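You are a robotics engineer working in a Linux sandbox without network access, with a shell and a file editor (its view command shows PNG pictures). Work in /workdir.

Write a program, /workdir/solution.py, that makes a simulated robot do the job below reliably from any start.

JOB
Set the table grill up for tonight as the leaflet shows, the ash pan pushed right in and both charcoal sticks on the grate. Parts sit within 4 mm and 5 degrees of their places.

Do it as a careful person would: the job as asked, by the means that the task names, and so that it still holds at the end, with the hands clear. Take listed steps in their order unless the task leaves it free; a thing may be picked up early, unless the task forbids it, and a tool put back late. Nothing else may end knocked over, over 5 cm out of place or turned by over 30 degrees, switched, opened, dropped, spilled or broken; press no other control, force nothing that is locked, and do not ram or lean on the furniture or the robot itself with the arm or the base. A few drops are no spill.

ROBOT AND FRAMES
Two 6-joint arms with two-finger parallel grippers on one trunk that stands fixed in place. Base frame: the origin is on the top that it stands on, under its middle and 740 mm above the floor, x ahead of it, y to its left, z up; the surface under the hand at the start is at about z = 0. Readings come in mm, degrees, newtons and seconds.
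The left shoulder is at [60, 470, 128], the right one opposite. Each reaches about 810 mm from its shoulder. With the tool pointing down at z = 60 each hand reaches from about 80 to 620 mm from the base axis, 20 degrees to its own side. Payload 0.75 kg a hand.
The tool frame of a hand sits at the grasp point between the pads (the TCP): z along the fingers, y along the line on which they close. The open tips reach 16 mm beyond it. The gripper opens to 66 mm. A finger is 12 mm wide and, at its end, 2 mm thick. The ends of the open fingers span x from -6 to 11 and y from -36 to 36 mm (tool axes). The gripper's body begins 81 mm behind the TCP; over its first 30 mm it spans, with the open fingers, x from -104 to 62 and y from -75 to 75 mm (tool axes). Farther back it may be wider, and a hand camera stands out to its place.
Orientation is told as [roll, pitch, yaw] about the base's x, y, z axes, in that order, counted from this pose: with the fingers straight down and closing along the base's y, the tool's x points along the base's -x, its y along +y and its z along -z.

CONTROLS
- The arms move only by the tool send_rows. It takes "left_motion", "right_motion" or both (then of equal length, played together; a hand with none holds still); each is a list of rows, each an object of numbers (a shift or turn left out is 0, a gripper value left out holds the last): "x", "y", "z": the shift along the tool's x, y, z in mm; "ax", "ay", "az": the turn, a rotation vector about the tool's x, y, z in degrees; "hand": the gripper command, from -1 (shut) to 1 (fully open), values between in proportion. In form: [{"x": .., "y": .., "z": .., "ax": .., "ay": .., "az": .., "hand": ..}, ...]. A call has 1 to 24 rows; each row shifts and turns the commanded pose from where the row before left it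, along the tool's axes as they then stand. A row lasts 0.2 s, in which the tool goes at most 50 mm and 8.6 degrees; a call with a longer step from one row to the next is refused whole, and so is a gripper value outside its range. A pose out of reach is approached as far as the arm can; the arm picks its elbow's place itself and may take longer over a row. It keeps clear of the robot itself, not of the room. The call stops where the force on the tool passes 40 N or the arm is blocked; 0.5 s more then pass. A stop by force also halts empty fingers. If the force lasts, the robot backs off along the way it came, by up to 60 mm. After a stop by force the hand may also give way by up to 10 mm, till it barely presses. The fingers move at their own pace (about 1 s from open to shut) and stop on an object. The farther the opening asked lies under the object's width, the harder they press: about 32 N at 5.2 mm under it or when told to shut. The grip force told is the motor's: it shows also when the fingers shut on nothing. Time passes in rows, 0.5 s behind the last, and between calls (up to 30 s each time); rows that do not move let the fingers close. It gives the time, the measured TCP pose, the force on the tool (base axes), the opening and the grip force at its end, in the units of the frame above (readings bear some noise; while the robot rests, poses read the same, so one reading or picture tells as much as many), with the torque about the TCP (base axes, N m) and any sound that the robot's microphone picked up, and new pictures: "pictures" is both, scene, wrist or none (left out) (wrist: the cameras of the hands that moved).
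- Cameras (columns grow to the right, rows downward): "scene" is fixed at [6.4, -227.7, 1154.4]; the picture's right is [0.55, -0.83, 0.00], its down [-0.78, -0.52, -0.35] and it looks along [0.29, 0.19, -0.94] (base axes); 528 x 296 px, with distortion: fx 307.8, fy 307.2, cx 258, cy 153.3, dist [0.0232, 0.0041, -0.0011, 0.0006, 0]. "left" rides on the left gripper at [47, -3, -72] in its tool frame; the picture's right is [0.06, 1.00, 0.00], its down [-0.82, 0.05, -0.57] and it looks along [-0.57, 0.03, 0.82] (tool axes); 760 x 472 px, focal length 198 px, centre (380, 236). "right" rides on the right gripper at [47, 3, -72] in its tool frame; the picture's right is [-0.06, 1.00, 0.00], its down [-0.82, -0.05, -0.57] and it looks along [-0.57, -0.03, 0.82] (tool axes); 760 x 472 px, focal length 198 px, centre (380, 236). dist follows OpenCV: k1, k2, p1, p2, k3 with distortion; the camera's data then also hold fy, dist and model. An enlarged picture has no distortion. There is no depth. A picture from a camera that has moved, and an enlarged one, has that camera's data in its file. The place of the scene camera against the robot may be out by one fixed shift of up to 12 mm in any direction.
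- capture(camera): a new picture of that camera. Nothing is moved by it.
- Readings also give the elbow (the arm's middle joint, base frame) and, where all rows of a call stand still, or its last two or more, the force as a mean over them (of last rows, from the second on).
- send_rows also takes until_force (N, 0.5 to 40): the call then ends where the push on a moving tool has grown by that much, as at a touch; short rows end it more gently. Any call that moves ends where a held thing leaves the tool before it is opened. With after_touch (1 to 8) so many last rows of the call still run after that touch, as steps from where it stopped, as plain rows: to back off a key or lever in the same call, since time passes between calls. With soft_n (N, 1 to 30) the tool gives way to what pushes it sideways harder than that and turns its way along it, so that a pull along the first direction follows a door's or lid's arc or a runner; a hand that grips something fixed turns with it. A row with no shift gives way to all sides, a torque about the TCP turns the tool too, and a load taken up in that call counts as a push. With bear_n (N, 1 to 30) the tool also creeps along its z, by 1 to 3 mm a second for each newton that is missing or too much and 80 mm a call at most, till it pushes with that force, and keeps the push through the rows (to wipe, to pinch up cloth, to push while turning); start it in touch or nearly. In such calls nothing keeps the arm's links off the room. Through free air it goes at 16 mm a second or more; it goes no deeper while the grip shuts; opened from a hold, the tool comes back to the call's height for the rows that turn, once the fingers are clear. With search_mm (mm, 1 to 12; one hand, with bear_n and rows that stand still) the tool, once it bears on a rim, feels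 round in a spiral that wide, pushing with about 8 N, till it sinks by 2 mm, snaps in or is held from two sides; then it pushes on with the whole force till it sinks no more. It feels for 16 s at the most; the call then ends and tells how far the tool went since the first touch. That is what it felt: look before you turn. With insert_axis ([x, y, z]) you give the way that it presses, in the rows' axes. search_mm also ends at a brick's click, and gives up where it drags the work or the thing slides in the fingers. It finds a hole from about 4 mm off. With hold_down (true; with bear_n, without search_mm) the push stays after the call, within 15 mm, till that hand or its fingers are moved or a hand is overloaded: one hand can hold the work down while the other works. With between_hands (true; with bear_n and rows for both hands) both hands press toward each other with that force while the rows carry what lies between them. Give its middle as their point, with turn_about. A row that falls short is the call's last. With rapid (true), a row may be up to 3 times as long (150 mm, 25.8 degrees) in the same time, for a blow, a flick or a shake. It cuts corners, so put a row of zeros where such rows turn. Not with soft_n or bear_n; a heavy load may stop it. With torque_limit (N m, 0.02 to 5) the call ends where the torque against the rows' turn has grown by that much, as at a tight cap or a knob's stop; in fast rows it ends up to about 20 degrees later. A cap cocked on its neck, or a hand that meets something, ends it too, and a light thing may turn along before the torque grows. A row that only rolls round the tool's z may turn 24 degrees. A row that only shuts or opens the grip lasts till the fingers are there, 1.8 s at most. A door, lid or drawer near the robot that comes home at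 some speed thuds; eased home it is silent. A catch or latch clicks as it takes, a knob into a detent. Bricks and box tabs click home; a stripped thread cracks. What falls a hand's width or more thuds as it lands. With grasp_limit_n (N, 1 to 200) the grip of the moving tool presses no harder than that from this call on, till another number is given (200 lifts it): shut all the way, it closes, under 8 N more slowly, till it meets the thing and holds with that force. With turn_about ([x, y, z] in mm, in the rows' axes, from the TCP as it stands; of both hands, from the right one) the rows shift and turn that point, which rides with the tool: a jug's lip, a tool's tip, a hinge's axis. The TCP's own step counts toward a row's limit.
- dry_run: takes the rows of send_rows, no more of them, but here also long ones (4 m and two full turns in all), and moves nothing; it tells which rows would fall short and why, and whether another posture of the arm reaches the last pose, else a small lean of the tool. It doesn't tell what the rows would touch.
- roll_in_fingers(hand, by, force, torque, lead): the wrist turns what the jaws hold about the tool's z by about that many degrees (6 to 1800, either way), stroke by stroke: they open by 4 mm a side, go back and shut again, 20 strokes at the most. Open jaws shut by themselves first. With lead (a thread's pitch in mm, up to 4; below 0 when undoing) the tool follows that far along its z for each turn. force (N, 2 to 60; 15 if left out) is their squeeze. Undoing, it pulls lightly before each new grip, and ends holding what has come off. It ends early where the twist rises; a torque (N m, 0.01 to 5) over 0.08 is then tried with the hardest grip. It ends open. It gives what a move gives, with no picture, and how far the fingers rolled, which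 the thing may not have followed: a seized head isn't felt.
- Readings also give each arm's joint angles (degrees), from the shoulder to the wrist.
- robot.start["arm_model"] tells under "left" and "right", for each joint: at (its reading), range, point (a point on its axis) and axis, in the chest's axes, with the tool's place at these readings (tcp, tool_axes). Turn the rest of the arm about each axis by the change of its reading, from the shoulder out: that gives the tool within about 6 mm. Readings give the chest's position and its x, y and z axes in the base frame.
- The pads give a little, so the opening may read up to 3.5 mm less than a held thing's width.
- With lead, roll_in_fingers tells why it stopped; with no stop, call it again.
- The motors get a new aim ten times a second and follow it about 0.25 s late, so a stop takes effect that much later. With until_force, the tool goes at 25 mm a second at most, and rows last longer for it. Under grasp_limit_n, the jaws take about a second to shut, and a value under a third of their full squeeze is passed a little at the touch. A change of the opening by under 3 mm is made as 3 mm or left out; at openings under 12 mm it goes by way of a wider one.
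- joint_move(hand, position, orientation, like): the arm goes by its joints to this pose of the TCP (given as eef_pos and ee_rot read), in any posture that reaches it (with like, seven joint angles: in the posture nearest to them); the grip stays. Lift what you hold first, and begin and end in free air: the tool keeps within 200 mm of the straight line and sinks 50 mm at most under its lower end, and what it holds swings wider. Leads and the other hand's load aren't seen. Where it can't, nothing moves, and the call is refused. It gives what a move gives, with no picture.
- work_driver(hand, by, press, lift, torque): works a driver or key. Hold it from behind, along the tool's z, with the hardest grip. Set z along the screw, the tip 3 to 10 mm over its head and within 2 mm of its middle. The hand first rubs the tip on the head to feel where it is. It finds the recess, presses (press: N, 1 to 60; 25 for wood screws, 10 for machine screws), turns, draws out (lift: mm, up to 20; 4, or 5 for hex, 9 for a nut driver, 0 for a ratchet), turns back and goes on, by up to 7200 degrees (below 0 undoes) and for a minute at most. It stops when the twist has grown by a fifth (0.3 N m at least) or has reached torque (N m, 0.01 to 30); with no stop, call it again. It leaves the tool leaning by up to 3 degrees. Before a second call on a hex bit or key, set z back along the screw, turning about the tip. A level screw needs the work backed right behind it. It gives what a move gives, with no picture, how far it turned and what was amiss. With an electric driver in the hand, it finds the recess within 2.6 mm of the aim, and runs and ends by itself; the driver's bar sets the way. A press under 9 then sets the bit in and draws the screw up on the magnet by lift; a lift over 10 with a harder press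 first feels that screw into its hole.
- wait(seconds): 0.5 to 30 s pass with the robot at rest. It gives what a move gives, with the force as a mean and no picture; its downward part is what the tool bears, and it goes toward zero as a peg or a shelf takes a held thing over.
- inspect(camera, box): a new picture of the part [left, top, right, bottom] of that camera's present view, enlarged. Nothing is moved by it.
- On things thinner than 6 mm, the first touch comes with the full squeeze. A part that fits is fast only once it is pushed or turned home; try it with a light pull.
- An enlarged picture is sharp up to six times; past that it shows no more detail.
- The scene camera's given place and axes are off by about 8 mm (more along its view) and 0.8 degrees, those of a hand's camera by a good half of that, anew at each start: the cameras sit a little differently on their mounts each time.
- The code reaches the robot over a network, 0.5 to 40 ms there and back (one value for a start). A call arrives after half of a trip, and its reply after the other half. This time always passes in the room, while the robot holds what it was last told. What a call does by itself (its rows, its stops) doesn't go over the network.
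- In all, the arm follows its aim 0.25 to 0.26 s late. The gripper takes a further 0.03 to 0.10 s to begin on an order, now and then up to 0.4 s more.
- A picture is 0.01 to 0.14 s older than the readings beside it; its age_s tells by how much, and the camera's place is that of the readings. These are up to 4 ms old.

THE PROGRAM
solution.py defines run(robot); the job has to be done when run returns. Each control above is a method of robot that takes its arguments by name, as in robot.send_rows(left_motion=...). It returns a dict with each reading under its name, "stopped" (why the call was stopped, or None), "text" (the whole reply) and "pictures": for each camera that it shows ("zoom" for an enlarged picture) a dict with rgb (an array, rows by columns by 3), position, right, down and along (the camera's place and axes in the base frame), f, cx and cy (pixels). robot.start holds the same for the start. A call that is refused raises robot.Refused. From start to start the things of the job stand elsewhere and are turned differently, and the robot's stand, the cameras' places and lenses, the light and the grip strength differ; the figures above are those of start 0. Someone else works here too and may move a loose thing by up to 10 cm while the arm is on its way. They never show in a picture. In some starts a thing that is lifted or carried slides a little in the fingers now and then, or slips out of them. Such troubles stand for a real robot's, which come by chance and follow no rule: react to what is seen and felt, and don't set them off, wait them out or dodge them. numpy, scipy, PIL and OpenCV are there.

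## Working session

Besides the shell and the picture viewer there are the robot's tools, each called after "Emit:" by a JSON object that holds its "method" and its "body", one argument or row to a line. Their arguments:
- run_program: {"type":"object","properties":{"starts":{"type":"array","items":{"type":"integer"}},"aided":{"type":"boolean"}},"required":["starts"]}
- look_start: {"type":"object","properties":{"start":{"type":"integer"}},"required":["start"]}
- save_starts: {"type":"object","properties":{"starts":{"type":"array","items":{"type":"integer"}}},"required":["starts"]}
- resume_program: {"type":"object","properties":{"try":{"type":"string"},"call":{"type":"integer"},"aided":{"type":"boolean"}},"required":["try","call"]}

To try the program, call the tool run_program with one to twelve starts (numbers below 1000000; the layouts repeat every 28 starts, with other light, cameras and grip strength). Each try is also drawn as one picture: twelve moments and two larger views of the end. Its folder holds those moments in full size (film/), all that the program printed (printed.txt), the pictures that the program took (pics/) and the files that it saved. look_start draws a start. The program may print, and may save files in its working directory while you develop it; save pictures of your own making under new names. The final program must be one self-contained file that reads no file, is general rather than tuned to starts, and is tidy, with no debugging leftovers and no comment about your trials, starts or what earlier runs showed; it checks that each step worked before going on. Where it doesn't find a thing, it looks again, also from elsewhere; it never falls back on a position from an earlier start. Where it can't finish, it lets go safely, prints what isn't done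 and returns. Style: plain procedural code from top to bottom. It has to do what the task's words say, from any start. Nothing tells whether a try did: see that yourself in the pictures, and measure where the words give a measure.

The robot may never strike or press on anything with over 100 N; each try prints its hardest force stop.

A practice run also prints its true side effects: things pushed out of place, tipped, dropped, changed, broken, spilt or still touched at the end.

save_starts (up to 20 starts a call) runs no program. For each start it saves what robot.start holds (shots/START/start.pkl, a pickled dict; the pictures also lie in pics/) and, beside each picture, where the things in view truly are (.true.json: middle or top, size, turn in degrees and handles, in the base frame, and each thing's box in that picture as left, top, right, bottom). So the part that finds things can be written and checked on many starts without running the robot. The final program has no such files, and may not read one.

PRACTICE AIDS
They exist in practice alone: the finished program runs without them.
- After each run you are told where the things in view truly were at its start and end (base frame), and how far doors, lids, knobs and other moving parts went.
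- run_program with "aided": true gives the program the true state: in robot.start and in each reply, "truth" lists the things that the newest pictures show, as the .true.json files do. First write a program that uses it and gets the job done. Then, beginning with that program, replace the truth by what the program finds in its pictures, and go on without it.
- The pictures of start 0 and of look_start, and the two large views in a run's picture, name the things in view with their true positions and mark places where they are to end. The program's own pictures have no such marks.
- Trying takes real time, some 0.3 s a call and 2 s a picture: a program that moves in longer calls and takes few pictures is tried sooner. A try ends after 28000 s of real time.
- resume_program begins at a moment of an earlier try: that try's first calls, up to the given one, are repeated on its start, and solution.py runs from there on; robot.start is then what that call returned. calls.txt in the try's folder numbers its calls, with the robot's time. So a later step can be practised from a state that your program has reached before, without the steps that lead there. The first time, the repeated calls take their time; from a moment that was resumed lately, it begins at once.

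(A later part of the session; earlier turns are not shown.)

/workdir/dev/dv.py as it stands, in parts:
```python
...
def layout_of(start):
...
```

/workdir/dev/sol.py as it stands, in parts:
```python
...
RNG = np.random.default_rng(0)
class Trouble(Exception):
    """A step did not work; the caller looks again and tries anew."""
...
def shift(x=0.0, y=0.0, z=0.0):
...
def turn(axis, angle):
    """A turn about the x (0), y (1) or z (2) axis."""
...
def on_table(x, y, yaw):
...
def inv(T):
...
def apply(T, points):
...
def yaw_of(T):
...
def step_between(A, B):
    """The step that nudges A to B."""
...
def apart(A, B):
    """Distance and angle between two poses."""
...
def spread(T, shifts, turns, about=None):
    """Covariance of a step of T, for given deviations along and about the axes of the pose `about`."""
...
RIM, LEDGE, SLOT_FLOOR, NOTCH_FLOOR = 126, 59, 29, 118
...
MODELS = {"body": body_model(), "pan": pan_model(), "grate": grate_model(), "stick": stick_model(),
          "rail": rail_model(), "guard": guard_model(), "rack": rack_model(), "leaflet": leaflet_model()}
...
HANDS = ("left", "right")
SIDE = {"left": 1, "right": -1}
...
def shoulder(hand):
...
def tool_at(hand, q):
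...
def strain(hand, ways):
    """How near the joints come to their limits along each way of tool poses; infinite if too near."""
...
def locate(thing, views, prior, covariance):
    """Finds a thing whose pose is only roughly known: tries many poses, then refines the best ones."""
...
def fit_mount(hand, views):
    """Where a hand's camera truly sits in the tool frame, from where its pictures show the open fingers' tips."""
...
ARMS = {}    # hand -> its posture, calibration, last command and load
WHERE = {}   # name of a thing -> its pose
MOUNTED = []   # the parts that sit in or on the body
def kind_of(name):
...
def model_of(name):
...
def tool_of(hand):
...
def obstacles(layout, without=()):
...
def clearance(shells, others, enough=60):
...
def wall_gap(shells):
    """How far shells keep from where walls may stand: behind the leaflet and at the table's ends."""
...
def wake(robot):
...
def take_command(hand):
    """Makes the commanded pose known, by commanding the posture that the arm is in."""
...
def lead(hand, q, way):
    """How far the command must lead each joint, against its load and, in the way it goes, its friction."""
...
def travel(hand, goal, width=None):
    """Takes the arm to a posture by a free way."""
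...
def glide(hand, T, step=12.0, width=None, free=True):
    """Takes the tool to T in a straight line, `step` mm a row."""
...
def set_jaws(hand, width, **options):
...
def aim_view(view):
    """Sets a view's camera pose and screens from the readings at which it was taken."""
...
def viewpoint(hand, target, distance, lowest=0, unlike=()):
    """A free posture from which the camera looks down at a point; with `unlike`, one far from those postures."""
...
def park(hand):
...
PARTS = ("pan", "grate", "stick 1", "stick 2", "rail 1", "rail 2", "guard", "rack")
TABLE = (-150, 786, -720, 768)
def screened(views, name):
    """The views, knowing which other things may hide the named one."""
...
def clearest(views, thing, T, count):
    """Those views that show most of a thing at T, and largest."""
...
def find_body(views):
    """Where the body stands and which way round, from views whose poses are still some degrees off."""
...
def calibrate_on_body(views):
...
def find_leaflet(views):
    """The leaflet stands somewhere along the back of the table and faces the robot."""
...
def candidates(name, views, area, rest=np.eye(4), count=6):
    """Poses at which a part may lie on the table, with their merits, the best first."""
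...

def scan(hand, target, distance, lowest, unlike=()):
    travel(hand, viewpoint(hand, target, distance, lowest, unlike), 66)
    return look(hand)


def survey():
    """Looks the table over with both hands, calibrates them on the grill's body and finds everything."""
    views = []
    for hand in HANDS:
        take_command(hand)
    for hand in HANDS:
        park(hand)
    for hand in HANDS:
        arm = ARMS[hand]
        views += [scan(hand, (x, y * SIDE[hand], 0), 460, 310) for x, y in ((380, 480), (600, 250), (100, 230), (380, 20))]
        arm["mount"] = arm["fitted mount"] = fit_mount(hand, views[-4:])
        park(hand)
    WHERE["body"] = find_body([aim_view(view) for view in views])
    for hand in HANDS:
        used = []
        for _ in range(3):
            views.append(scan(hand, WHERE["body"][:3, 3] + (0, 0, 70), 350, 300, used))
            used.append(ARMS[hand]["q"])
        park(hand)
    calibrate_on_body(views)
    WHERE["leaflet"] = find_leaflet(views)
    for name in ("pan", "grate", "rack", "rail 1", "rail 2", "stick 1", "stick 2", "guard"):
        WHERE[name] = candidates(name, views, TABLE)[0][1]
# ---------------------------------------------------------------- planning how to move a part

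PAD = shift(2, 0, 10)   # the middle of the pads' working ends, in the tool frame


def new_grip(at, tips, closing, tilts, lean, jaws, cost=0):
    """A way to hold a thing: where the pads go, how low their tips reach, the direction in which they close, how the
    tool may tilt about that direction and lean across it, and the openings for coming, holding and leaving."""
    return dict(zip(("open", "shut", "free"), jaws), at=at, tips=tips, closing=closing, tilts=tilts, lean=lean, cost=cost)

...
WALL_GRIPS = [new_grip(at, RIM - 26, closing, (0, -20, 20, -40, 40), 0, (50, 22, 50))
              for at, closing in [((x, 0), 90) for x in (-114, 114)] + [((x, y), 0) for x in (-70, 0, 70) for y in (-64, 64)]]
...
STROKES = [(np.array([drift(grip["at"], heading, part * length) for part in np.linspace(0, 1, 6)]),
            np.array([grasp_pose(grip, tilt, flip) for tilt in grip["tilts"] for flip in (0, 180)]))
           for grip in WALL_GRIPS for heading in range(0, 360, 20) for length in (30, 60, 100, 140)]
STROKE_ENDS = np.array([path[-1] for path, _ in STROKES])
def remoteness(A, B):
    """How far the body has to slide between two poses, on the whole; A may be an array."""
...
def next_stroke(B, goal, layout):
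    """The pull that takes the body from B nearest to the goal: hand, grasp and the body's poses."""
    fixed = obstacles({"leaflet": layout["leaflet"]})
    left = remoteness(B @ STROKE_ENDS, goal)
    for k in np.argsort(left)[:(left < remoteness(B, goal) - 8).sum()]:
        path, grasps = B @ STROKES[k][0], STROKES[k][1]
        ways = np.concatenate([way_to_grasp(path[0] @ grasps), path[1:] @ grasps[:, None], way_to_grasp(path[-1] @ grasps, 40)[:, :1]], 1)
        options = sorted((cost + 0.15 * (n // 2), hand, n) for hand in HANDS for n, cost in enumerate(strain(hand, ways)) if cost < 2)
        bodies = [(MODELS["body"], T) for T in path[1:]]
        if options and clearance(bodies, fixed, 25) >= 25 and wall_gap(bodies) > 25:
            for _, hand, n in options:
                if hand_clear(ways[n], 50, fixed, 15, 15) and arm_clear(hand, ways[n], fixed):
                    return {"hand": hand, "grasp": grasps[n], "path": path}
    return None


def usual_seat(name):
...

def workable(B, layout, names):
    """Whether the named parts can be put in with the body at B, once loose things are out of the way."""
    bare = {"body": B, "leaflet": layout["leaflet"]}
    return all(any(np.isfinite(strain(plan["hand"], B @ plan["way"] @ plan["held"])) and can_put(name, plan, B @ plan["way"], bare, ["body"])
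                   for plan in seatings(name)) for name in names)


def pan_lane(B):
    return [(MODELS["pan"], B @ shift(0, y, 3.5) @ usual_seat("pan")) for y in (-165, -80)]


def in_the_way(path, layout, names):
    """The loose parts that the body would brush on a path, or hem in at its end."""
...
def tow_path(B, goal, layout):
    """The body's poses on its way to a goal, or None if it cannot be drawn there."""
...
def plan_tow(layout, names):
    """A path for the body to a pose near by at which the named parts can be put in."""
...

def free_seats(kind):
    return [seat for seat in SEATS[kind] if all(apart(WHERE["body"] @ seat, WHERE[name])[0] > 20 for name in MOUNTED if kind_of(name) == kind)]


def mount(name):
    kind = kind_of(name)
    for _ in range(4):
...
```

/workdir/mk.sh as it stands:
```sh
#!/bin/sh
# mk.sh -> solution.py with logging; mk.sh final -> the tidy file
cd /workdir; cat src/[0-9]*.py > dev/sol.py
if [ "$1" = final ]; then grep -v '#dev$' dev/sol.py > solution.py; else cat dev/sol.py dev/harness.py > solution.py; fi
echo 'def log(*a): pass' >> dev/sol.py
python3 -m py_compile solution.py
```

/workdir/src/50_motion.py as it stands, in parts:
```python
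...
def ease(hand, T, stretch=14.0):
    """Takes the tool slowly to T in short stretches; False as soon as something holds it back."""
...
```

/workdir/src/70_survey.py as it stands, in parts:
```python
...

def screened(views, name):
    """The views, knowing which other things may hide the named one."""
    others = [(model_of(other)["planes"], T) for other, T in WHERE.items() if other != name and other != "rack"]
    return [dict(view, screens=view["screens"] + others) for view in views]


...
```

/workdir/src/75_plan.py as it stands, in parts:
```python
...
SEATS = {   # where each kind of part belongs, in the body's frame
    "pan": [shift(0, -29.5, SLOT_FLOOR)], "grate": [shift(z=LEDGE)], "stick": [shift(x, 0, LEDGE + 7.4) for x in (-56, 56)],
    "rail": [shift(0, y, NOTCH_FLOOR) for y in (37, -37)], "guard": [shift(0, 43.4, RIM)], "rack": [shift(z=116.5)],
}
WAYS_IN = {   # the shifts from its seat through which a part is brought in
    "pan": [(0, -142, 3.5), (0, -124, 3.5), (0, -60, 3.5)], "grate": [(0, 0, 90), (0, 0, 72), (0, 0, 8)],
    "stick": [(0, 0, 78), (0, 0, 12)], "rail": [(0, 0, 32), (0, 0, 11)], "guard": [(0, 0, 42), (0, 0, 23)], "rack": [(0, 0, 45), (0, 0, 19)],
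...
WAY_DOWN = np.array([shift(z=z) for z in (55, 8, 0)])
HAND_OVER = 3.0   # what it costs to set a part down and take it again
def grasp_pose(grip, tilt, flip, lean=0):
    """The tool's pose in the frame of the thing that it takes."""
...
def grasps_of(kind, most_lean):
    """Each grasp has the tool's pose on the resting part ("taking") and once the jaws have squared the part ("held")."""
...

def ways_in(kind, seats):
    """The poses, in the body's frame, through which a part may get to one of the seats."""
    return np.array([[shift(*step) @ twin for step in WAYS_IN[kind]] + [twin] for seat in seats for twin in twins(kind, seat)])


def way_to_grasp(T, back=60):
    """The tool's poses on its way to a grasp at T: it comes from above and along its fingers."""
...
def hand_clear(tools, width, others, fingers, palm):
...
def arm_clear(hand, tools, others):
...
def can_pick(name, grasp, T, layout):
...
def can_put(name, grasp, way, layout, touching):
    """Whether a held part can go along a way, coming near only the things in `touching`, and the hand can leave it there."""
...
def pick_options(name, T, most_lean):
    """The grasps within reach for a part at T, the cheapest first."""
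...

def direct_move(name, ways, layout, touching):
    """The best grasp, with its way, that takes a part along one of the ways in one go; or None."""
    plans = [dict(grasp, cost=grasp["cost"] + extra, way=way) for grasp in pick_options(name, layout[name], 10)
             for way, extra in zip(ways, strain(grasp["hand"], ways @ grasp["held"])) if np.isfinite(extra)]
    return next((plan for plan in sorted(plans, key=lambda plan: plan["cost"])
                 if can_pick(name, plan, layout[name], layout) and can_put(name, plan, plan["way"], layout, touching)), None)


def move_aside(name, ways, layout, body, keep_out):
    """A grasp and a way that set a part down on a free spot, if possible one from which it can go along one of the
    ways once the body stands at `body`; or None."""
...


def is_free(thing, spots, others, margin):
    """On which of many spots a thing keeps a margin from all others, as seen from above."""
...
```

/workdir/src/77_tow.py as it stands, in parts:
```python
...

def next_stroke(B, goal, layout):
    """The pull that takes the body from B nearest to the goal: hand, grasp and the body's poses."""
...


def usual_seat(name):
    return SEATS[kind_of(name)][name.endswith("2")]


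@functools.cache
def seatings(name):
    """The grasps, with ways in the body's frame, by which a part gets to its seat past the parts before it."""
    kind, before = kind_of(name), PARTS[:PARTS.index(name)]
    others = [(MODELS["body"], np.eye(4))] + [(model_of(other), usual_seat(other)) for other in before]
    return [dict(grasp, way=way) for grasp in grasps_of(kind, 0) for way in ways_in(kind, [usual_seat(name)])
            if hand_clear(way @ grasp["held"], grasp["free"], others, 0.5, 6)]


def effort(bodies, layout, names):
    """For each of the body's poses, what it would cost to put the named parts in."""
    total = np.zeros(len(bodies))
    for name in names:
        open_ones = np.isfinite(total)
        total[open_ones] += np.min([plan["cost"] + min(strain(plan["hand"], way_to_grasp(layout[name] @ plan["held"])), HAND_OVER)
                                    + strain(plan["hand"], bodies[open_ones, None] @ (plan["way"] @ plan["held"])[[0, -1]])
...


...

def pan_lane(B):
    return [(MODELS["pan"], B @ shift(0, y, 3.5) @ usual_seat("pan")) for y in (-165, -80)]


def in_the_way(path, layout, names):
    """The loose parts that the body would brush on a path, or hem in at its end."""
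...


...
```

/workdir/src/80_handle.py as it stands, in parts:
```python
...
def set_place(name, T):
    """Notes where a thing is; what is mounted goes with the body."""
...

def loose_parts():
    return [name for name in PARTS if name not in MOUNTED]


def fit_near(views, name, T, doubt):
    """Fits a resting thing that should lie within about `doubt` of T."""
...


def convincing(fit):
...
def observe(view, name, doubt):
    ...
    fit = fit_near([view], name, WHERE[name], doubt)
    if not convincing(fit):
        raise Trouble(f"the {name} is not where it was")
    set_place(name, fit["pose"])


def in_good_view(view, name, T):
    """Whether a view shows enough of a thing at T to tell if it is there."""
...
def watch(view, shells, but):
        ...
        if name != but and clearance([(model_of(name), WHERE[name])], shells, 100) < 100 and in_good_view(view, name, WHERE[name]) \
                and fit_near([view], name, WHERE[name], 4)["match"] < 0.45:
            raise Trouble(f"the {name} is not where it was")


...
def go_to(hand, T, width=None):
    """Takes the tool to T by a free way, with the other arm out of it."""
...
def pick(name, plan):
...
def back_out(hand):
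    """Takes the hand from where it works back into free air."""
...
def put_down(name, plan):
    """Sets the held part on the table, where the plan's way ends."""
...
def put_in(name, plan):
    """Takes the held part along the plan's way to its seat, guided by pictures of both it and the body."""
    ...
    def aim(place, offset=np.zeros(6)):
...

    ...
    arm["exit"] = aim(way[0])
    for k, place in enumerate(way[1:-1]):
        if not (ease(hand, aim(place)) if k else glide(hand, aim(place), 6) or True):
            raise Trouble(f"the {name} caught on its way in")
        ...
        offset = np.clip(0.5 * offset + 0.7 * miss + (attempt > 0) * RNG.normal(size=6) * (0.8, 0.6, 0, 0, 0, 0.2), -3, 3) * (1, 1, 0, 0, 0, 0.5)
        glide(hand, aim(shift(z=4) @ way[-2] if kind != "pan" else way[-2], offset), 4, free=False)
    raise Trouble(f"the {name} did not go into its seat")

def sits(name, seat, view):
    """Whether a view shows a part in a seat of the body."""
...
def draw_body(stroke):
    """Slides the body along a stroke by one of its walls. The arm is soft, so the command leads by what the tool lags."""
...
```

```bash
cd /workdir; python3 - <<'EOF'
def sub(f,a,b,cnt=1):
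    s=open('src/'+f).read(); assert a in s,(f,a); open('src/'+f,'w').write(s.replace(a,b,cnt))
sub('80_handle.py','''    for k, place in enumerate(way[1:-1]):
        if not (ease(hand, aim(place)) if k else glide(hand, aim(place), 6) or True):''','''    for place in way[1:-1]:
        if not ease(hand, aim(place), 22):''')
sub('80_handle.py','aim(shift(z=4) @ way[-2] if kind != "pan" else way[-2], offset)','aim(way[-2], offset)')
sub('80_handle.py','''    if not convincing(fit):
        raise Trouble(f"the {name} is not where it was")
    set_place''','''    if not convincing(fit):
        lose(name)
    set_place''')
sub('80_handle.py','''["match"] < 0.45:
            raise Trouble(f"the {name} is not where it was")''','''["match"] < 0.45:
            lose(name)''')
sub('80_handle.py','''def fit_near(''','''def lose(name):
    """Gives up what was known of a part's place, so that it is searched for."""
    if name in PARTS:
        del WHERE[name]
    raise Trouble(f"the {name} is not where it should be")


def fit_near(''')
sub('75_plan.py','"pan": [(0, -142, 3.5), (0, -124, 3.5), (0, -60, 3.5)]','"pan": [(0, -142, 3.5), (0, -124, 3.5), (0, -70, 3.5), (0, -12, 2.5)]')
s=open('src/75_plan.py').read()
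a=s.index('def move_aside('); b=s.index('def is_free')
s=s[:a]+'''def ways_to_pick(name, layout):
    """The grasps by which a part can be taken from where it lies, each in its least leaning form."""
    found = []
    for grasp in pick_options(name, layout[name], 30):
        known = any(grasp["hand"] == other["hand"] and np.allclose(grasp["held"], other["held"]) for other in found)
        if not known and can_pick(name, grasp, layout[name], layout):
            found.append(grasp)
    return found


def move_aside(name, firsts, body, keep_out):
    """One of the grasps `firsts`, with a way that sets the part down on a free spot, if possible one from which it can
    go to its seat once the body stands at `body`; or None."""
    if not firsts:
        return None
    kind, thing, later = kind_of(name), model_of(name), {"body": body, "leaflet": WHERE["leaflet"]}
    ways = body @ ways_in(kind, free_seats(kind))
    seconds = [grasp for grasp in grasps_of(kind, 0) if any(
        can_put(name, grasp, way, later, ["body"]) for way in ways[np.isfinite(strain(grasp["hand"], ways @ grasp["held"]))])]
    spots = np.array([on_table(*row) for row in RNG.uniform((40, -600, -180), (600, 500, 180), (9000, 3))])
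    spots = spots[is_free(thing, spots, obstacles(WHERE, [name]) + keep_out, 18)]
    there = np.array([grasp["cost"] + strain(grasp["hand"], spots[:, None] @ (WAY_DOWN @ grasp["held"])) for grasp in firsts])
    onward = np.array([grasp["cost"] + strain(grasp["hand"], way_to_grasp(spots @ grasp["held"])) for grasp in seconds]
                      + [12 + np.linalg.norm(spots[:, :2, 3] - body[:2, 3], axis=1) / 50])
    costs = there.min(0) + onward.min(0) + np.linalg.norm(spots[:, :2, 3] - WHERE[name][:2, 3], axis=1) / 400
    for k in np.argsort(costs)[:np.isfinite(costs).sum()]:
        way = spots[k] @ WAY_DOWN
        if wall_gap([(thing, spots[k])]) > 50 and (onward[:, k].min() >= 12 or any(
                can_pick(name, grasp, spots[k], {**WHERE, **later}) for grasp, cost in zip(seconds, onward[:, k]) if cost < 12)):
            for n in np.argsort(there[:, k])[:np.isfinite(there[:, k]).sum()]:
                if can_put(name, firsts[n], way, WHERE, []):
                    return dict(firsts[n], way=way)
    return None


'''+s[b:]
s=s.replace('''def ways_in(kind''','''def free_seats(kind):
    taken = [WHERE[name] for name in MOUNTED if kind_of(name) == kind]
    return [seat for seat in SEATS[kind] if all(apart(WHERE["body"] @ seat, T)[0] > 20 for T in taken)]


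def ways_in(kind''')
a=s.index('def direct_move('); b=s.index('def ways_to_pick')
s=s[:a]+'''def direct_move(name):
    """The best grasp, with its way, that takes a part to a free seat in one go; or None."""
    ways = WHERE["body"] @ ways_in(kind_of(name), free_seats(kind_of(name)))
    plans = [dict(grasp, cost=grasp["cost"] + extra, way=way) for grasp in pick_options(name, WHERE[name], 10)
             for way, extra in zip(ways, strain(grasp["hand"], ways @ grasp["held"])) if np.isfinite(extra)]
    return next((plan for plan in sorted(plans, key=lambda plan: plan["cost"])
                 if can_pick(name, plan, WHERE[name], WHERE) and can_put(name, plan, plan["way"], WHERE, ["body"] + MOUNTED)), None)


'''+s[b:]
open('src/75_plan.py','w').write(s)

sub('77_tow.py','''            np.array([grasp_pose(grip, tilt, flip) for tilt in grip["tilts"] for flip in (0, 180)]))''','''            np.array([grasp_pose(grip, tilt, flip) for tilt in grip["tilts"] for flip in (0, 180)]))''')
sub('77_tow.py','''                if hand_clear(ways[n], 50, fixed, 15, 15) and arm_clear(hand, ways[n], fixed):
                    return {"hand": hand, "grasp": grasps[n], "path": path}''','''                if hand_clear(ways[n], 50, fixed, 15, 15) and arm_clear(hand, ways[n], fixed) and hand_clear(grasps[n:n + 1], 50, inside, 2, 6):
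                    return dict(WALL_GRIPS[0], hand=hand, taking=grasps[n], held=grasps[n], path=path)''')
sub('77_tow.py','''    left = remoteness(B @ STROKE_ENDS, goal)''','''    inside = [(model_of(name), inv(layout["body"]) @ layout[name]) for name in MOUNTED]
    left = remoteness(B @ STROKE_ENDS, goal)''')
sub('77_tow.py','''def workable(B, layout, names):
    """Whether the named parts can be put in with the body at B, once loose things are out of the way."""
    bare = {"body": B, "leaflet": layout["leaflet"]}
    return all(any(np.isfinite(strain(plan["hand"], B @ plan["way"] @ plan["held"])) and can_put(name, plan, B @ plan["way"], bare, ["body"])
                   for plan in seatings(name)) for name in names)''','''def way_open(name, layout):
    """Whether a part can be brought to its seat, past the things of a layout."""
    return any(np.isfinite(strain(plan["hand"], way @ plan["held"])) and can_put(name, plan, way, layout, ["body"])
               for plan in seatings(name) for way in [layout["body"] @ plan["way"]])


def workable(B, layout, names):
    """Whether the named parts can be put in with the body at B, once loose things are out of the way."""
    return all(way_open(name, {"body": B, "leaflet": layout["leaflet"]}) for name in names)''')
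sub('77_tow.py','''    return [(MODELS["pan"], B @ shift(0, y, 3.5) @ usual_seat("pan")) for y in (-165, -80)]''','''    """The room before the slot that must stay free till the pan is in."""
    return [(MODELS["pan"], B @ shift(0, y, 3.5) @ usual_seat("pan")) for y in (-165, -80) if "pan" not in MOUNTED]''')

s=open('src/70_survey.py').read()
a=s.index('def scan(')
s=s[:a]+'''def scan(hand, target, distance, lowest, unlike=()):
    travel(hand, viewpoint(hand, target, distance, lowest, unlike), 66)
    return look(hand)


def sweep(hand, scatter):
    """Pictures of a hand's half of the table, from places that vary by `scatter`."""
    targets = np.array([(380, 480), (600, 250), (100, 230), (380, 20)]) * (1, SIDE[hand]) + RNG.uniform(-scatter, scatter, (4, 2))
    views = [scan(hand, (x, y, 0), 460, 310) for x, y in targets]
    park(hand)
    return views


def survey(scatter):
    """Looks the table over with both hands, calibrates them on the grill's body and finds everything."""
    WHERE.clear()
    views = []
    for hand in HANDS:
        views += sweep(hand, scatter)
        ARMS[hand]["mount"] = ARMS[hand]["fitted mount"] = fit_mount(hand, views[-4:])
    WHERE["body"] = find_body([aim_view(view) for view in views])
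    for hand in HANDS:
        used = []
        for _ in range(3):
            views.append(scan(hand, WHERE["body"][:3, 3] + (0, 0, 70), 350, 300, used))
            used.append(ARMS[hand]["q"])
        park(hand)
    calibrate_on_body(views)
    WHERE["leaflet"] = find_leaflet(views)
    for name in ("pan", "grate", "rack", "rail 1", "rail 2", "stick 1", "stick 2", "guard"):
        found = candidates(name, views, TABLE)
        log("found", name, [(round(merit, 2), T[:2, 3].round()) for merit, T in found[:3]])  #dev
        if found and found[0][0] > 1.15:
            WHERE[name] = found[0][1]


'''
open('src/70_survey.py','w').write(s)
EOF
cat > src/85_recover.py <<'EOF'


# ---------------------------------------------------------------- when something has gone wrong

def close_look(target, distance, lowest):
    """A picture of a point from above, by whichever hand gets there."""
    for hand in sorted(HANDS, key=lambda hand: np.linalg.norm(shoulder(hand) - target)):
        with contextlib.suppress(Trouble):
            go_to(hand, tool_at(hand, viewpoint(hand, target, distance, lowest)), 66)
            return look(hand)
    raise Trouble("no hand gets to a place to look from")


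def empty_hand(hand):
    """Backs a hand out of what it was doing; what it still holds is set down on a free spot."""
    arm = ARMS[hand]
    name, plan = arm["holds"], arm["plan"]
    if name and arm["width"] < 0.5 * plan["shut"]:
        del WHERE[name]
        arm["holds"] = name = None
    if arm["exit"] is not None and not name:
        set_jaws(hand, max(arm["width"], plan["free"]))
    back_out(hand)
    take_command(hand)
    if name:
        plan = move_aside(name, [plan], WHERE["body"], [] if name == "pan" else pan_lane(WHERE["body"]))
        if plan is None:
            raise Trouble(f"there is no room to set the {name} down")
        put_down(name, plan)


def search(name, views):
    """Finds a lost part: each likely place is looked at closely."""
    thing, B = model_of(name), WHERE["body"]
    places = [T for _, T in candidates(name, views, TABLE)[:3]]
    for seat in ways_in(kind_of(name), free_seats(kind_of(name)))[:, -1]:
        T = B @ seat
        fit = locate(thing, clearest(screened(views, name), thing, T, 3), T, spread(T, 6, 4))
        if fit["match"] > 0.5:
            places.insert(1, fit["pose"])
    for T in places:
        fit = fit_near([close_look(T[:3, 3], 230, T[2, 3] + 140)], name, T, 4)
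        if convincing(fit) and fit["match"] > 0.6:
            WHERE[name] = fit["pose"]
            return
    raise Trouble(f"the {name} was not found")


def look_over(scatter):
    """Looks at everything anew, and searches for what is no longer in its place."""
    views = [view for hand in HANDS for view in sweep(hand, scatter)]
    for name in ["body"] + [name for name in loose_parts() if name in WHERE]:
        T = WHERE[name]
        fits = [fit_near([view], name, T, 4) for view in clearest(screened(views, name), model_of(name), T, 2)]
        best = max(fits, key=lambda fit: fit["match"])
        if name == "body" and (best["match"] < 0.7 or apart(best["pose"], T)[0] > 8):
            found = find_body(views)
            set_place(name, min((found, found @ turn(2, 180)), key=lambda B: apart(B, T)[1]))
        elif name != "body" and not convincing(best):
            del WHERE[name]
    for name in loose_parts():
        if name not in WHERE:
            search(name, views)
EOF
cat > src/90_run.py <<'EOF'


# ---------------------------------------------------------------- the job

MOST_TROUBLES = 14


def set_aside(name, body, keep_out):
    """Moves a part to a free spot from which it can later be mounted; False if no hand can take it there."""
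    plan = move_aside(name, ways_to_pick(name, WHERE), body, keep_out + ([] if name == "pan" else pan_lane(body)))
    log("aside", name, plan and (plan["hand"], plan["at"], plan["taking"][:3, 2], plan["way"][-1][:2, 3]))  #dev
    if plan:
        pick(name, plan)
        put_down(name, plan)
    return plan is not None


def bring_body_in_reach():
    """Slides the body to where the hands can put the remaining parts in, clearing its path first."""
    path = plan_tow(WHERE, loose_parts())
    goal = path[-1]
    log("tow plan", len(path), WHERE["body"][:2, 3], round(yaw_of(WHERE["body"])), goal[:2, 3], round(yaw_of(goal)))  #dev
    for _ in range(8):
        for name in in_the_way(path, WHERE, loose_parts()):
            if not set_aside(name, goal, [(MODELS["body"], B) for B in path]):
                raise Trouble(f"the {name} cannot be moved out of the body's way")
        stroke = next_stroke(WHERE["body"], goal, WHERE)
        if stroke is None:
            break
        draw_body(stroke)
        if remoteness(WHERE["body"], goal) < 30 and workable(WHERE["body"], WHERE, loose_parts()):
            return
        path = (tow_path(WHERE["body"], goal, WHERE) or [WHERE["body"]]) + [goal]
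    raise Trouble("the grill's body did not get to where it should")


def make_way(name):
    """Does one thing toward mounting a part that cannot go to its seat directly."""
    B = WHERE["body"]
    lane_blocked = name == "pan" and not way_open(name, WHERE)
    if not lane_blocked and set_aside(name, B, []):
        return
    crowded = pan_lane(B) if lane_blocked else [(model_of(name), WHERE[name])]
    others = sorted(set(loose_parts()) - {name}, key=lambda other: clearance([(model_of(other), WHERE[other])], crowded, 300))
    if not any(set_aside(other, B, crowded) for other in others[:2]):
        raise Trouble(f"no hand can take the {name}")


def mount(name):
    """Brings a part to its seat and makes sure that it sits there."""
    for _ in range(6):
        plan = direct_move(name)
        if plan:
            break
        make_way(name)
    else:
        raise Trouble(f"no way was found to bring the {name} to its seat")
    log("plan", name, plan["hand"], plan["taking"][:3, 2])  #dev
    hand, B = plan["hand"], WHERE["body"]
    pick(name, plan)
    seat = put_in(name, plan)
    if hand_clear([tool_of(hand)], 66, obstacles(WHERE), 4, 0):
        set_jaws(hand, 66)
    if not sits(name, seat, look(hand)) and not sits(name, seat, close_look((B @ seat)[:3, 3], 250, 230)):
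        lose(name)
    MOUNTED.append(name)
    WHERE[name] = WHERE["body"] @ seat
    if apart(B, WHERE["body"])[0] < 8 and apart(B, WHERE["body"])[1] < 2.5:
        set_place("body", B)


def check_grill():
    """Looks at the finished grill from above and from the front; a part that is seen out of its seat counts as loose again."""
    B = WHERE["body"]
    views = [close_look(apply(B, target), 260, 250) for target in ((0, 0, RIM), (0, -160, 60))]
    for name in MOUNTED:
        seat = inv(WHERE["body"]) @ WHERE[name]
        shown = [view for view in views if in_good_view(view, name, WHERE[name])]
        log("check", name, [sits(name, seat, view) for view in shown])  #dev


def run(robot):
    wake(robot)
    for troubles in range(MOST_TROUBLES):
        try:
            for hand in HANDS:
                empty_hand(hand)
            for hand in HANDS:
                park(hand)
            if "leaflet" not in WHERE:
                survey(20 * troubles)
            if troubles or any(name not in WHERE for name in PARTS):
                look_over(60)
            while loose_parts():
                if not workable(WHERE["body"], WHERE, loose_parts()):
                    bring_body_in_reach()
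                mount(loose_parts()[0])
            check_grill()
            break
        except Trouble as trouble:
            log("TROUBLE", trouble)  #dev
            print(f"Trying again: {trouble}.")
    for step in (empty_hand, park):
        for hand in HANDS:
            with contextlib.suppress(Trouble):
                step(hand)
    print("Not done: " + ", ".join(loose_parts()) + "." if loose_parts() else "The grill is set up.")
EOF
printf '\n\n' >> src/75_plan.py; printf '\n\n' >> src/77_tow.py
cat > dev/harness.py <<'EOF'


import pickle, time as _time
np.set_printoptions(precision=1, suppress=True, linewidth=200)
_LOG = {"n": 0, "calls": 0, "t": 0, "file": None, "seen": {}}
def _packed(view):
    if "id" not in view["kept"]:
        _LOG["n"] += 1; view["kept"]["id"] = _LOG["n"]
    return view["kept"]["id"]
def _dump(f, rec):
    with open(f, "ab") as f: pickle.dump(rec, f)
def log(*a):
    if _LOG["file"] is None: _LOG["file"] = open("log.txt", "w")
    if len(a) > 2 and isinstance(a[2], dict) and "match" in a[2]:
        tag, name, fit, T, view = a
        _dump("fits.pkl", dict(tag=tag, name=name, fit=fit, prior=T, id=_packed(view), where=dict(WHERE), hand=view["hand"], width=view["width"], holds=ARMS[view["hand"]]["holds"],
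                               tool=tool_at(view["hand"], view["read"][view["hand"]] + ARMS[view["hand"]]["offsets"]), camera=view["camera"], mounted=list(MOUNTED)))
        a = (tag, name, "#%d" % _packed(view), "%.2f/%.2f/%d" % (fit["match"], fit["worst"], fit["count"]), step_between(np.eye(4), inv(T) @ fit["pose"]))
    print("%d t%.0f" % (_LOG["calls"], _LOG["t"]), *a, file=_LOG["file"], flush=True)
def drove(hand, wanted, way, free):
    arm = ARMS[hand]; q = wanted[-1]
    _dump("drives.pkl", dict(hand=hand, q=q, read=arm["read"], way=way, lead=lead(hand, q, way), holds=arm["holds"], grasp=arm["grasp"], free=free, start=wanted[0], rows=len(wanted) - 1, call=_LOG["calls"], force=arm["force"]))
_note, _look, _run = note, look, run
def note(reply):
    _LOG["calls"] += 1; _LOG["t"] = reply.get("time", 0); _LOG["truth"] = reply.get("truth")
    if reply.get("stopped"): log("STOP", reply["stopped"], reply["text"][:300].replace("\n", " | "))
    return _note(reply)
_new_view = new_view
def new_view(picture, camera, screens=()):
    view = _new_view(picture, camera, screens)
    view["kept"]["png"] = cv2.imencode(".jpg", picture["rgb"], [cv2.IMWRITE_JPEG_QUALITY, 97])[1]
    return view
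def look(hand):
    view = _look(hand)
    _dump("views.pkl", dict(id=_packed(view), rgb=view["kept"].pop("png"), f=view["f"], centre=view["centre"], hand=hand, read=view["read"], width=view["width"], camera=view["camera"],
                            truth=_LOG.get("truth"), call=_LOG["calls"], where=dict(WHERE), mounted=list(MOUNTED), arms={h: {k: a.get(k) for k in ("offsets", "mount", "holds", "grasp")} for h, a in ARMS.items()}))
    return view
def run(robot):
    t0 = _time.process_time()
    try: _run(robot)
    finally:
        log("cpu", _time.process_time() - t0)
        _dump("end.pkl", (robot.start.get("truth"), robot.capture(camera="scene").get("truth")))
EOF
./mk.sh; echo 'def drove(*a): pass' >> dev/sol.py; sed -i "s/^echo 'def log(\*a): pass' >> dev\/sol.py/printf 'def log(*a): pass\\\\ndef drove(*a): pass\\\\n' >> dev\/sol.py/" mk.sh; ./mk.sh; tail -3 dev/sol.py
cat > dev/pl2.py <<'EOF'
# offline dry run of the top-level planning with perfect execution
import sol
from dv import *
def fmt(B): return '(%d,%d,%d)'%(B[0,3],B[1,3],yaw_of(B))
def lean(p): return np.degrees(np.arcsin(abs(p['taking'][2,1])))
S=[]
sol.pick=lambda n,p: None
def pd(n,p): WHERE[n]=p['way'][-1]; S.append('%s>%s%s%s'%(n[:3],p['hand'][0].upper(),'%d'%round(lean(p)) if lean(p)>1 else '','s' if n=='pan' and p['at'][0] else ''))
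sol.put_down=pd
def db(s): set_place('body',s['path'][-1]); S.append('tow'+s['hand'][0]+fmt(WHERE['body']))
sol.draw_body=db
def pi(n,p): S.append('%s:%s'%(n[:3],p['hand'][0])); return inv(WHERE['body'])@p['way'][-1]
sol.put_in=pi; sol.sits=lambda *a:True; sol.look=lambda h:None; sol.set_jaws=lambda *a:None
sol.tool_of=lambda h:shift(z=500)
for st in map(int,sys.argv[1:]):
    L=layout_of(st); WHERE.clear(); WHERE.update(L); MOUNTED.clear(); t0=time.time(); S[:]=[fmt(L['body'])]
    try:
        while loose_parts():
            if not workable(WHERE["body"], WHERE, loose_parts()): bring_body_in_reach()
            mount(loose_parts()[0])
    except Trouble as t: S.append('FAIL '+str(t))
    print(st,' '.join(S),'%.0fs'%(time.time()-t0),flush=True)
EOF
cd dev; export OMP_NUM_THREADS=1 OPENBLAS_NUM_THREADS=1; (python3 pl2.py $(seq 0 13) > /tmp/a.txt 2>&1 &  python3 pl2.py $(seq 14 27) > /tmp/b.txt 2>&1; wait); cat /tmp/a.txt /tmp/b.txt
```

```text
    print("Not done: " + ", ".join(loose_parts()) + "." if loose_parts() else "The grill is set up.")
def log(*a): pass
def drove(*a): pass
0 (182,87,-92) sti>R rai>R towl(205,-16,-62) FAIL the grill's body did not get to where it should 7s
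1 (241,20,122) pan>R pan:l gra:l sti:r sti:r rai:l rai:r gua:r rac:l 1s
2 (556,-102,29) rai>R5 towr(447,-93,1) towr(343,-42,26) pan:r gra:l sti:r sti:r rai:r rai:r gua:r rac>L rac>L rac>L rac>L rac>L rac>L FAIL no way was found to bring the rack to its seat 4s
3 (499,115,177) rai>L gua>R5 towl(389,28,179) towl(366,9,179) pan>R pan:l gra:l sti:r sti:r rai:l rai:r gua:r rac:l 3s
4 (578,-90,152) towr(457,-94,172) towr(352,-69,-159) pan>R5 pan:l gra:l sti:r sti:r rai:r rai:r gua:r rac:l 2s
5 (297,-35,-28) sti>R pan>R10 pan:r gra:l sti:r sti:r rai:r rai:r gua>R gua:l rac:l 1s
6 (213,34,155) pan>R5 pan:l gra:l sti:r sti:r rai:r rai:r gua:r rac:l 1s
7 (391,-74,-11) pan>Rs pan:r gra>L gra:r sti:r sti:r rai:r rai:r gua>R gua:r rac>L rac:r 1s
8 (409,6,117) rai>R towl(281,-7,134) pan>R pan:l gra:l sti:r sti:r rai:r rai:r gua:r rac:l 2s
9 (514,-64,25) towr(390,-53,5) towr(365,-46,1) pan>Rs pan:r gra:l sti:r sti:r rai:r rai:r gua:r rac:l 2s
10 (344,89,-86) pan>Rs pan:l gra:l sti:l sti:r rai:r rai:r gua:r rac:l 1s
11 (389,-17,179) pan>R pan:l gra:l sti:r sti:r rai:r rai:r gua:r rac:l 1s
12 (243,-79,127) pan>Rs pan:l gra>L gra:r sti:r sti:r rai:r rai:r gua:r rac:l 1s
13 (408,32,-1) sti>R pan:r gra:l sti:r sti>R sti:l rai:r rai>L15 rai:l gua>R15 gua:l rac:l 2s
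14 (385,172,-91) pan:l gra:l sti:l sti>R sti:l rai:l rai>L20 rai:l gua:l rac:l 2s
15 (267,97,-5) sti>R pan:r gra:l sti:r sti:r rai:r rai>R15 rai:l gua>R gua:l rac:l 2s
16 (470,16,173) sti>R towl(394,11,-165) pan>R pan:l gra:l sti:r sti>R sti:l rai>R25 rai:r rai:r gua:r rac:l 3s
17 (603,203,-154) rai>L towl(483,211,-174) pan:l gra:l sti:l sti>R sti:l rai:l rai:l gua>R15 gua:l rac:l 3s
18 (429,213,146) pan:l gra:l sti:l sti>R sti:l rai:l rai>R rai:l gua>R25 gua:l rac:l 1s
19 (389,-56,-21) sti>R pan>Rs pan:r gra>L gra:r sti:r sti:r rai:r rai:r gua>R5 gua:l rac>L rac:r 2s
20 (320,-54,-6) pan>Rs pan:r gra:l sti:r sti:r rai:r rai:r gua>R5 gua:r rac>L rac:l 1s
21 (490,-132,-168) towr(431,-144,-167) pan>Rs pan:l gra>L gra:r sti:r sti:r rai:r rai:r gua:r rac>L rac:r 3s
22 (475,102,83) rai>R rai>R gua>R towl(374,42,58) towr(323,-13,36) pan:r gra:l sti:r sti>R sti:l rai:r rai:r gua:r rac:l 3s
23 (220,-21,23) pan>Rs pan:r gra:l sti:r sti:r rai>R15 rai:r rai:r gua>R5 gua:r rac:l 1s
24 (222,-29,98) towr(172,-16,73) pan>R pan:r gra:l sti:r sti:r rai:r rai:r gua>R gua:l rac:l 2s
25 (438,214,-170) pan:l gra:l sti:l sti>R sti:l rai:l rai:l gua>R gua:l rac:l 1s
26 (374,-89,-28) sti>R pan>R5 pan:r gra>L gra:r sti:r sti:r rai:r rai>R20 rai:r gua>R gua:l rac>L rac:r 2s
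27 (395,-59,-4) pan>R pan:r gra>L gra:r sti:r sti:r rai:r rai:r gua:r rac:l 1s
```

```bash
cd /workdir; python3 - <<'EOF'
def sub(f,a,b,cnt=1):
    s=open('src/'+f).read(); assert a in s,(f,a); open('src/'+f,'w').write(s.replace(a,b,cnt))
sub('77_tow.py','''def usual_seat(name):
    return SEATS[kind_of(name)][name.endswith("2")]


''','')
sub('75_plan.py','''def free_seats(kind):''','''def usual_seat(name):
    return SEATS[kind_of(name)][name.endswith("2")]


def built_up_to(name, B):
    """The body at B, with the parts of the leaflet's earlier steps in their seats."""
    earlier = [other for other in PARTS[:PARTS.index(name)] if kind_of(other) != kind_of(name)]
    return {"body": B, **{other: B @ usual_seat(other) for other in earlier}}


def free_seats(kind):''')
sub('77_tow.py','''    kind, before = kind_of(name), PARTS[:PARTS.index(name)]
    others = [(MODELS["body"], np.eye(4))] + [(model_of(other), usual_seat(other)) for other in before]
''','''    kind, others = kind_of(name), [(model_of(other), T) for other, T in built_up_to(name, np.eye(4)).items()]
''')
s=open('src/77_tow.py').read()
a=s.index('def way_open('); b=s.index('def pan_lane')
s=s[:a]+'''def way_open(name, B, layout):
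    """Whether a part can be brought to its seat with the body at B, past the other things of a layout."""
    grill = built_up_to(name, B)
    return any(np.isfinite(strain(plan["hand"], way @ plan["held"])) and can_put(name, plan, way, {**layout, **grill}, list(grill))
               for plan in seatings(name) for way in [B @ plan["way"]])


def workable(B):
    """Whether the remaining parts can be put in with the body at B, once loose things are out of the way."""
    return all(way_open(name, B, {"leaflet": WHERE["leaflet"]}) for name in loose_parts())


'''+s[b:]
a=s.index('def in_the_way(')
s=s[:a]+'''def in_the_way(path):
    """The loose parts that the body would brush on a path, or hem in at its end."""
    bodies, later = [(MODELS["body"], B) for B in path], dict(WHERE, body=path[-1])
    return [name for name in loose_parts() for part in [[(model_of(name), WHERE[name])]]
            if clearance(part, bodies, 16) < 16 or clearance(part, bodies[-1:], 70) < 70
            and not any(can_pick(name, grasp, WHERE[name], later) for grasp in pick_options(name, WHERE[name], 10))]


def tow_path(goal):
    """The body's poses on its way to a goal, or None if it cannot be drawn there."""
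    path = [WHERE["body"]]
    while remoteness(path[-1], goal) > 15:
        stroke = next_stroke(path[-1], goal)
        if stroke is None or len(path) > 40:
            return None
        path += list(stroke["path"][1:])
    return path


def plan_tow():
    """A path for the body to a pose near by, at and around which the remaining parts can be put in."""
    goals = np.array([on_table(x, y, yaw) for x in range(180, 500, 30) for y in range(-200, 221, 30) for yaw in range(0, 360, 15)])
    nearby = np.array([on_table(x, y, yaw) for x, y, yaw in itertools.product((-10, 10), (-10, 10), (-4, 4))])
    costs, plans = effort(goals) + remoteness(goals, WHERE["body"]) / 25, []
    for k in np.argsort(costs)[:np.isfinite(costs).sum()]:
        if len(plans) < 5 and all(remoteness(goals[k], plan[1][-1]) > 45 for plan in plans) \\
                and clearance([(MODELS["body"], goals[k])], obstacles({"leaflet": WHERE["leaflet"]}), 30) >= 30 \\
                and np.isfinite(effort(goals[k] @ nearby)).all() and all(workable(B) for B in goals[k] @ nearby):
            path = tow_path(goals[k])
            if path is not None and len(path) > 1:
                plans.append((costs[k] + HAND_OVER * len(in_the_way(path)), path + [goals[k]]))
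    if not plans:
        raise Trouble("there is no place to slide the body to")
    return min(plans, key=lambda plan: plan[0])[1]


'''
s=s.replace('def effort(bodies, layout, names):','def effort(bodies):').replace('put the named parts in."""\n    total','put the remaining parts in."""\n    total').replace('''    for name in names:
        open_ones''','''    for name in loose_parts():
        open_ones''').replace('way_to_grasp(layout[name] @ plan["held"])','way_to_grasp(WHERE[name] @ plan["held"])')
s=s.replace('def next_stroke(B, goal, layout):','def next_stroke(B, goal):').replace('layout["leaflet"]','WHERE["leaflet"]').replace('inv(layout["body"]) @ layout[name]','inv(WHERE["body"]) @ WHERE[name]')
open('src/77_tow.py','w').write(s)
sub('75_plan.py','''    kind, thing, later = kind_of(name), model_of(name), {"body": body, "leaflet": WHERE["leaflet"]}
    ways = body @ ways_in(kind, free_seats(kind))
    seconds = [grasp for grasp in grasps_of(kind, 0) if any(
        can_put(name, grasp, way, later, ["body"]) for way in ways[np.isfinite(strain(grasp["hand"], ways @ grasp["held"]))])]''','''    kind, thing, grill = kind_of(name), model_of(name), built_up_to(name, body)
    ways = body @ ways_in(kind, free_seats(kind))
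    seconds = [grasp for grasp in grasps_of(kind, 0) if any(can_put(name, grasp, way, dict(grill, leaflet=WHERE["leaflet"]), list(grill))
                                                            for way in ways[np.isfinite(strain(grasp["hand"], ways @ grasp["held"]))])]''')
sub('75_plan.py','{**WHERE, **later}','{**WHERE, **grill}')
sub('80_handle.py','''def loose_parts():
    return [name for name in PARTS if name not in MOUNTED]


''','')
sub('70_survey.py','''def screened(''','''def loose_parts():
    return [name for name in PARTS if name not in MOUNTED]


def screened(''')
s=open('src/90_run.py').read()
a=s.index('def bring_body_in_reach('); b=s.index('def make_way')
s=s[:a]+'''def bring_body_in_reach():
    """Slides the body to where the hands can put the remaining parts in, clearing its path first."""
    goal = None
    for _ in range(10):
        if workable(WHERE["body"]) and (goal is None or remoteness(WHERE["body"], goal) < 30):
            return
        path = None if goal is None else tow_path(goal)
        path = plan_tow() if path is None or len(path) == 1 else path + [goal]
        goal = path[-1]
        log("tow plan", len(path), WHERE["body"][:2, 3], round(yaw_of(WHERE["body"])), goal[:2, 3], round(yaw_of(goal)))  #dev
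        for name in in_the_way(path):
            if not set_aside(name, goal, [(MODELS["body"], B) for B in path]):
                raise Trouble(f"the {name} cannot be moved out of the body's way")
        draw_body(next_stroke(WHERE["body"], goal))
    raise Trouble("the grill's body did not get within reach")


'''+s[b:]
s=s.replace('not way_open(name, WHERE)','not way_open(name, B, WHERE)').replace('''                if not workable(WHERE["body"], WHERE, loose_parts()):
                    bring_body_in_reach()''','''                bring_body_in_reach()''')
open('src/90_run.py','w').write(s)
s=open('dev/pl2.py').read().replace('''if not workable(WHERE["body"], WHERE, loose_parts()): bring''','bring'); open('dev/pl2.py','w').write(s)
EOF
./mk.sh; cd dev; export OMP_NUM_THREADS=1 OPENBLAS_NUM_THREADS=1; (python3 pl2.py $(seq 0 13) > /tmp/a.txt 2>&1 &  python3 pl2.py $(seq 14 27) > /tmp/b.txt 2>&1; wait); cat /tmp/a.txt /tmp/b.txt | grep "tow\|FAIL\|Error\|line"
```

```text
0 (182,87,-92) sti>R rai>R towl(205,-16,-62) towr(209,-42,-58) pan>Rs pan:r gra:l sti:r sti:r rai:r rai:r gua:r rac:l 13s
2 (556,-102,29) rai>R5 towr(447,-93,1) towr(343,-42,26) pan:r gra:l sti:r sti:r rai:r rai:r gua:r rac>L rac:r 5s
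3 (499,115,177) rai>L gua>R5 towl(389,28,179) gua>R towl(366,9,179) pan>R pan:l gra:l sti:r sti:r rai:l rai:r gua:r rac:l 6s
4 (578,-90,152) towr(457,-94,172) towr(352,-69,-159) pan>R5 pan:l gra:l sti:r sti:r rai:r rai:r gua:r rac:l 4s
8 (409,6,117) rai>R towl(280,-5,133) pan>R5 pan:l gra:l sti:r sti:r rai:r rai:r gua:r rac:l 5s
9 (514,-64,25) towr(390,-53,5) towr(365,-46,1) pan>Rs pan:r gra:l sti:r sti:r rai:r rai:r gua:r rac:l 4s
16 (470,16,173) sti>R towl(394,11,-165) pan>R pan:l gra:l sti:r sti>R sti:l rai>R25 rai:r rai:r gua:r rac:l 5s
17 (603,203,-154) rai>L towl(483,211,-174) pan:l gra:l sti:l sti>R sti:l rai:l rai:l gua>R15 gua:l rac:l 4s
21 (490,-132,-168) towr(431,-144,-167) pan>Rs pan:l gra>L gra:r sti:r sti:r rai:r rai:r gua:r rac>L rac:r 4s
22 (475,102,83) rai>R rai>R gua>R towl(374,42,58) towr(323,-13,36) pan:r gra:l sti:r sti>R sti:l rai:r rai:r gua:r rac:l 5s
24 (222,-29,98) towr(172,-16,73) pan>R pan:r gra:l sti:r sti:r rai:r rai:r gua>R gua:l rac:l 4s
```

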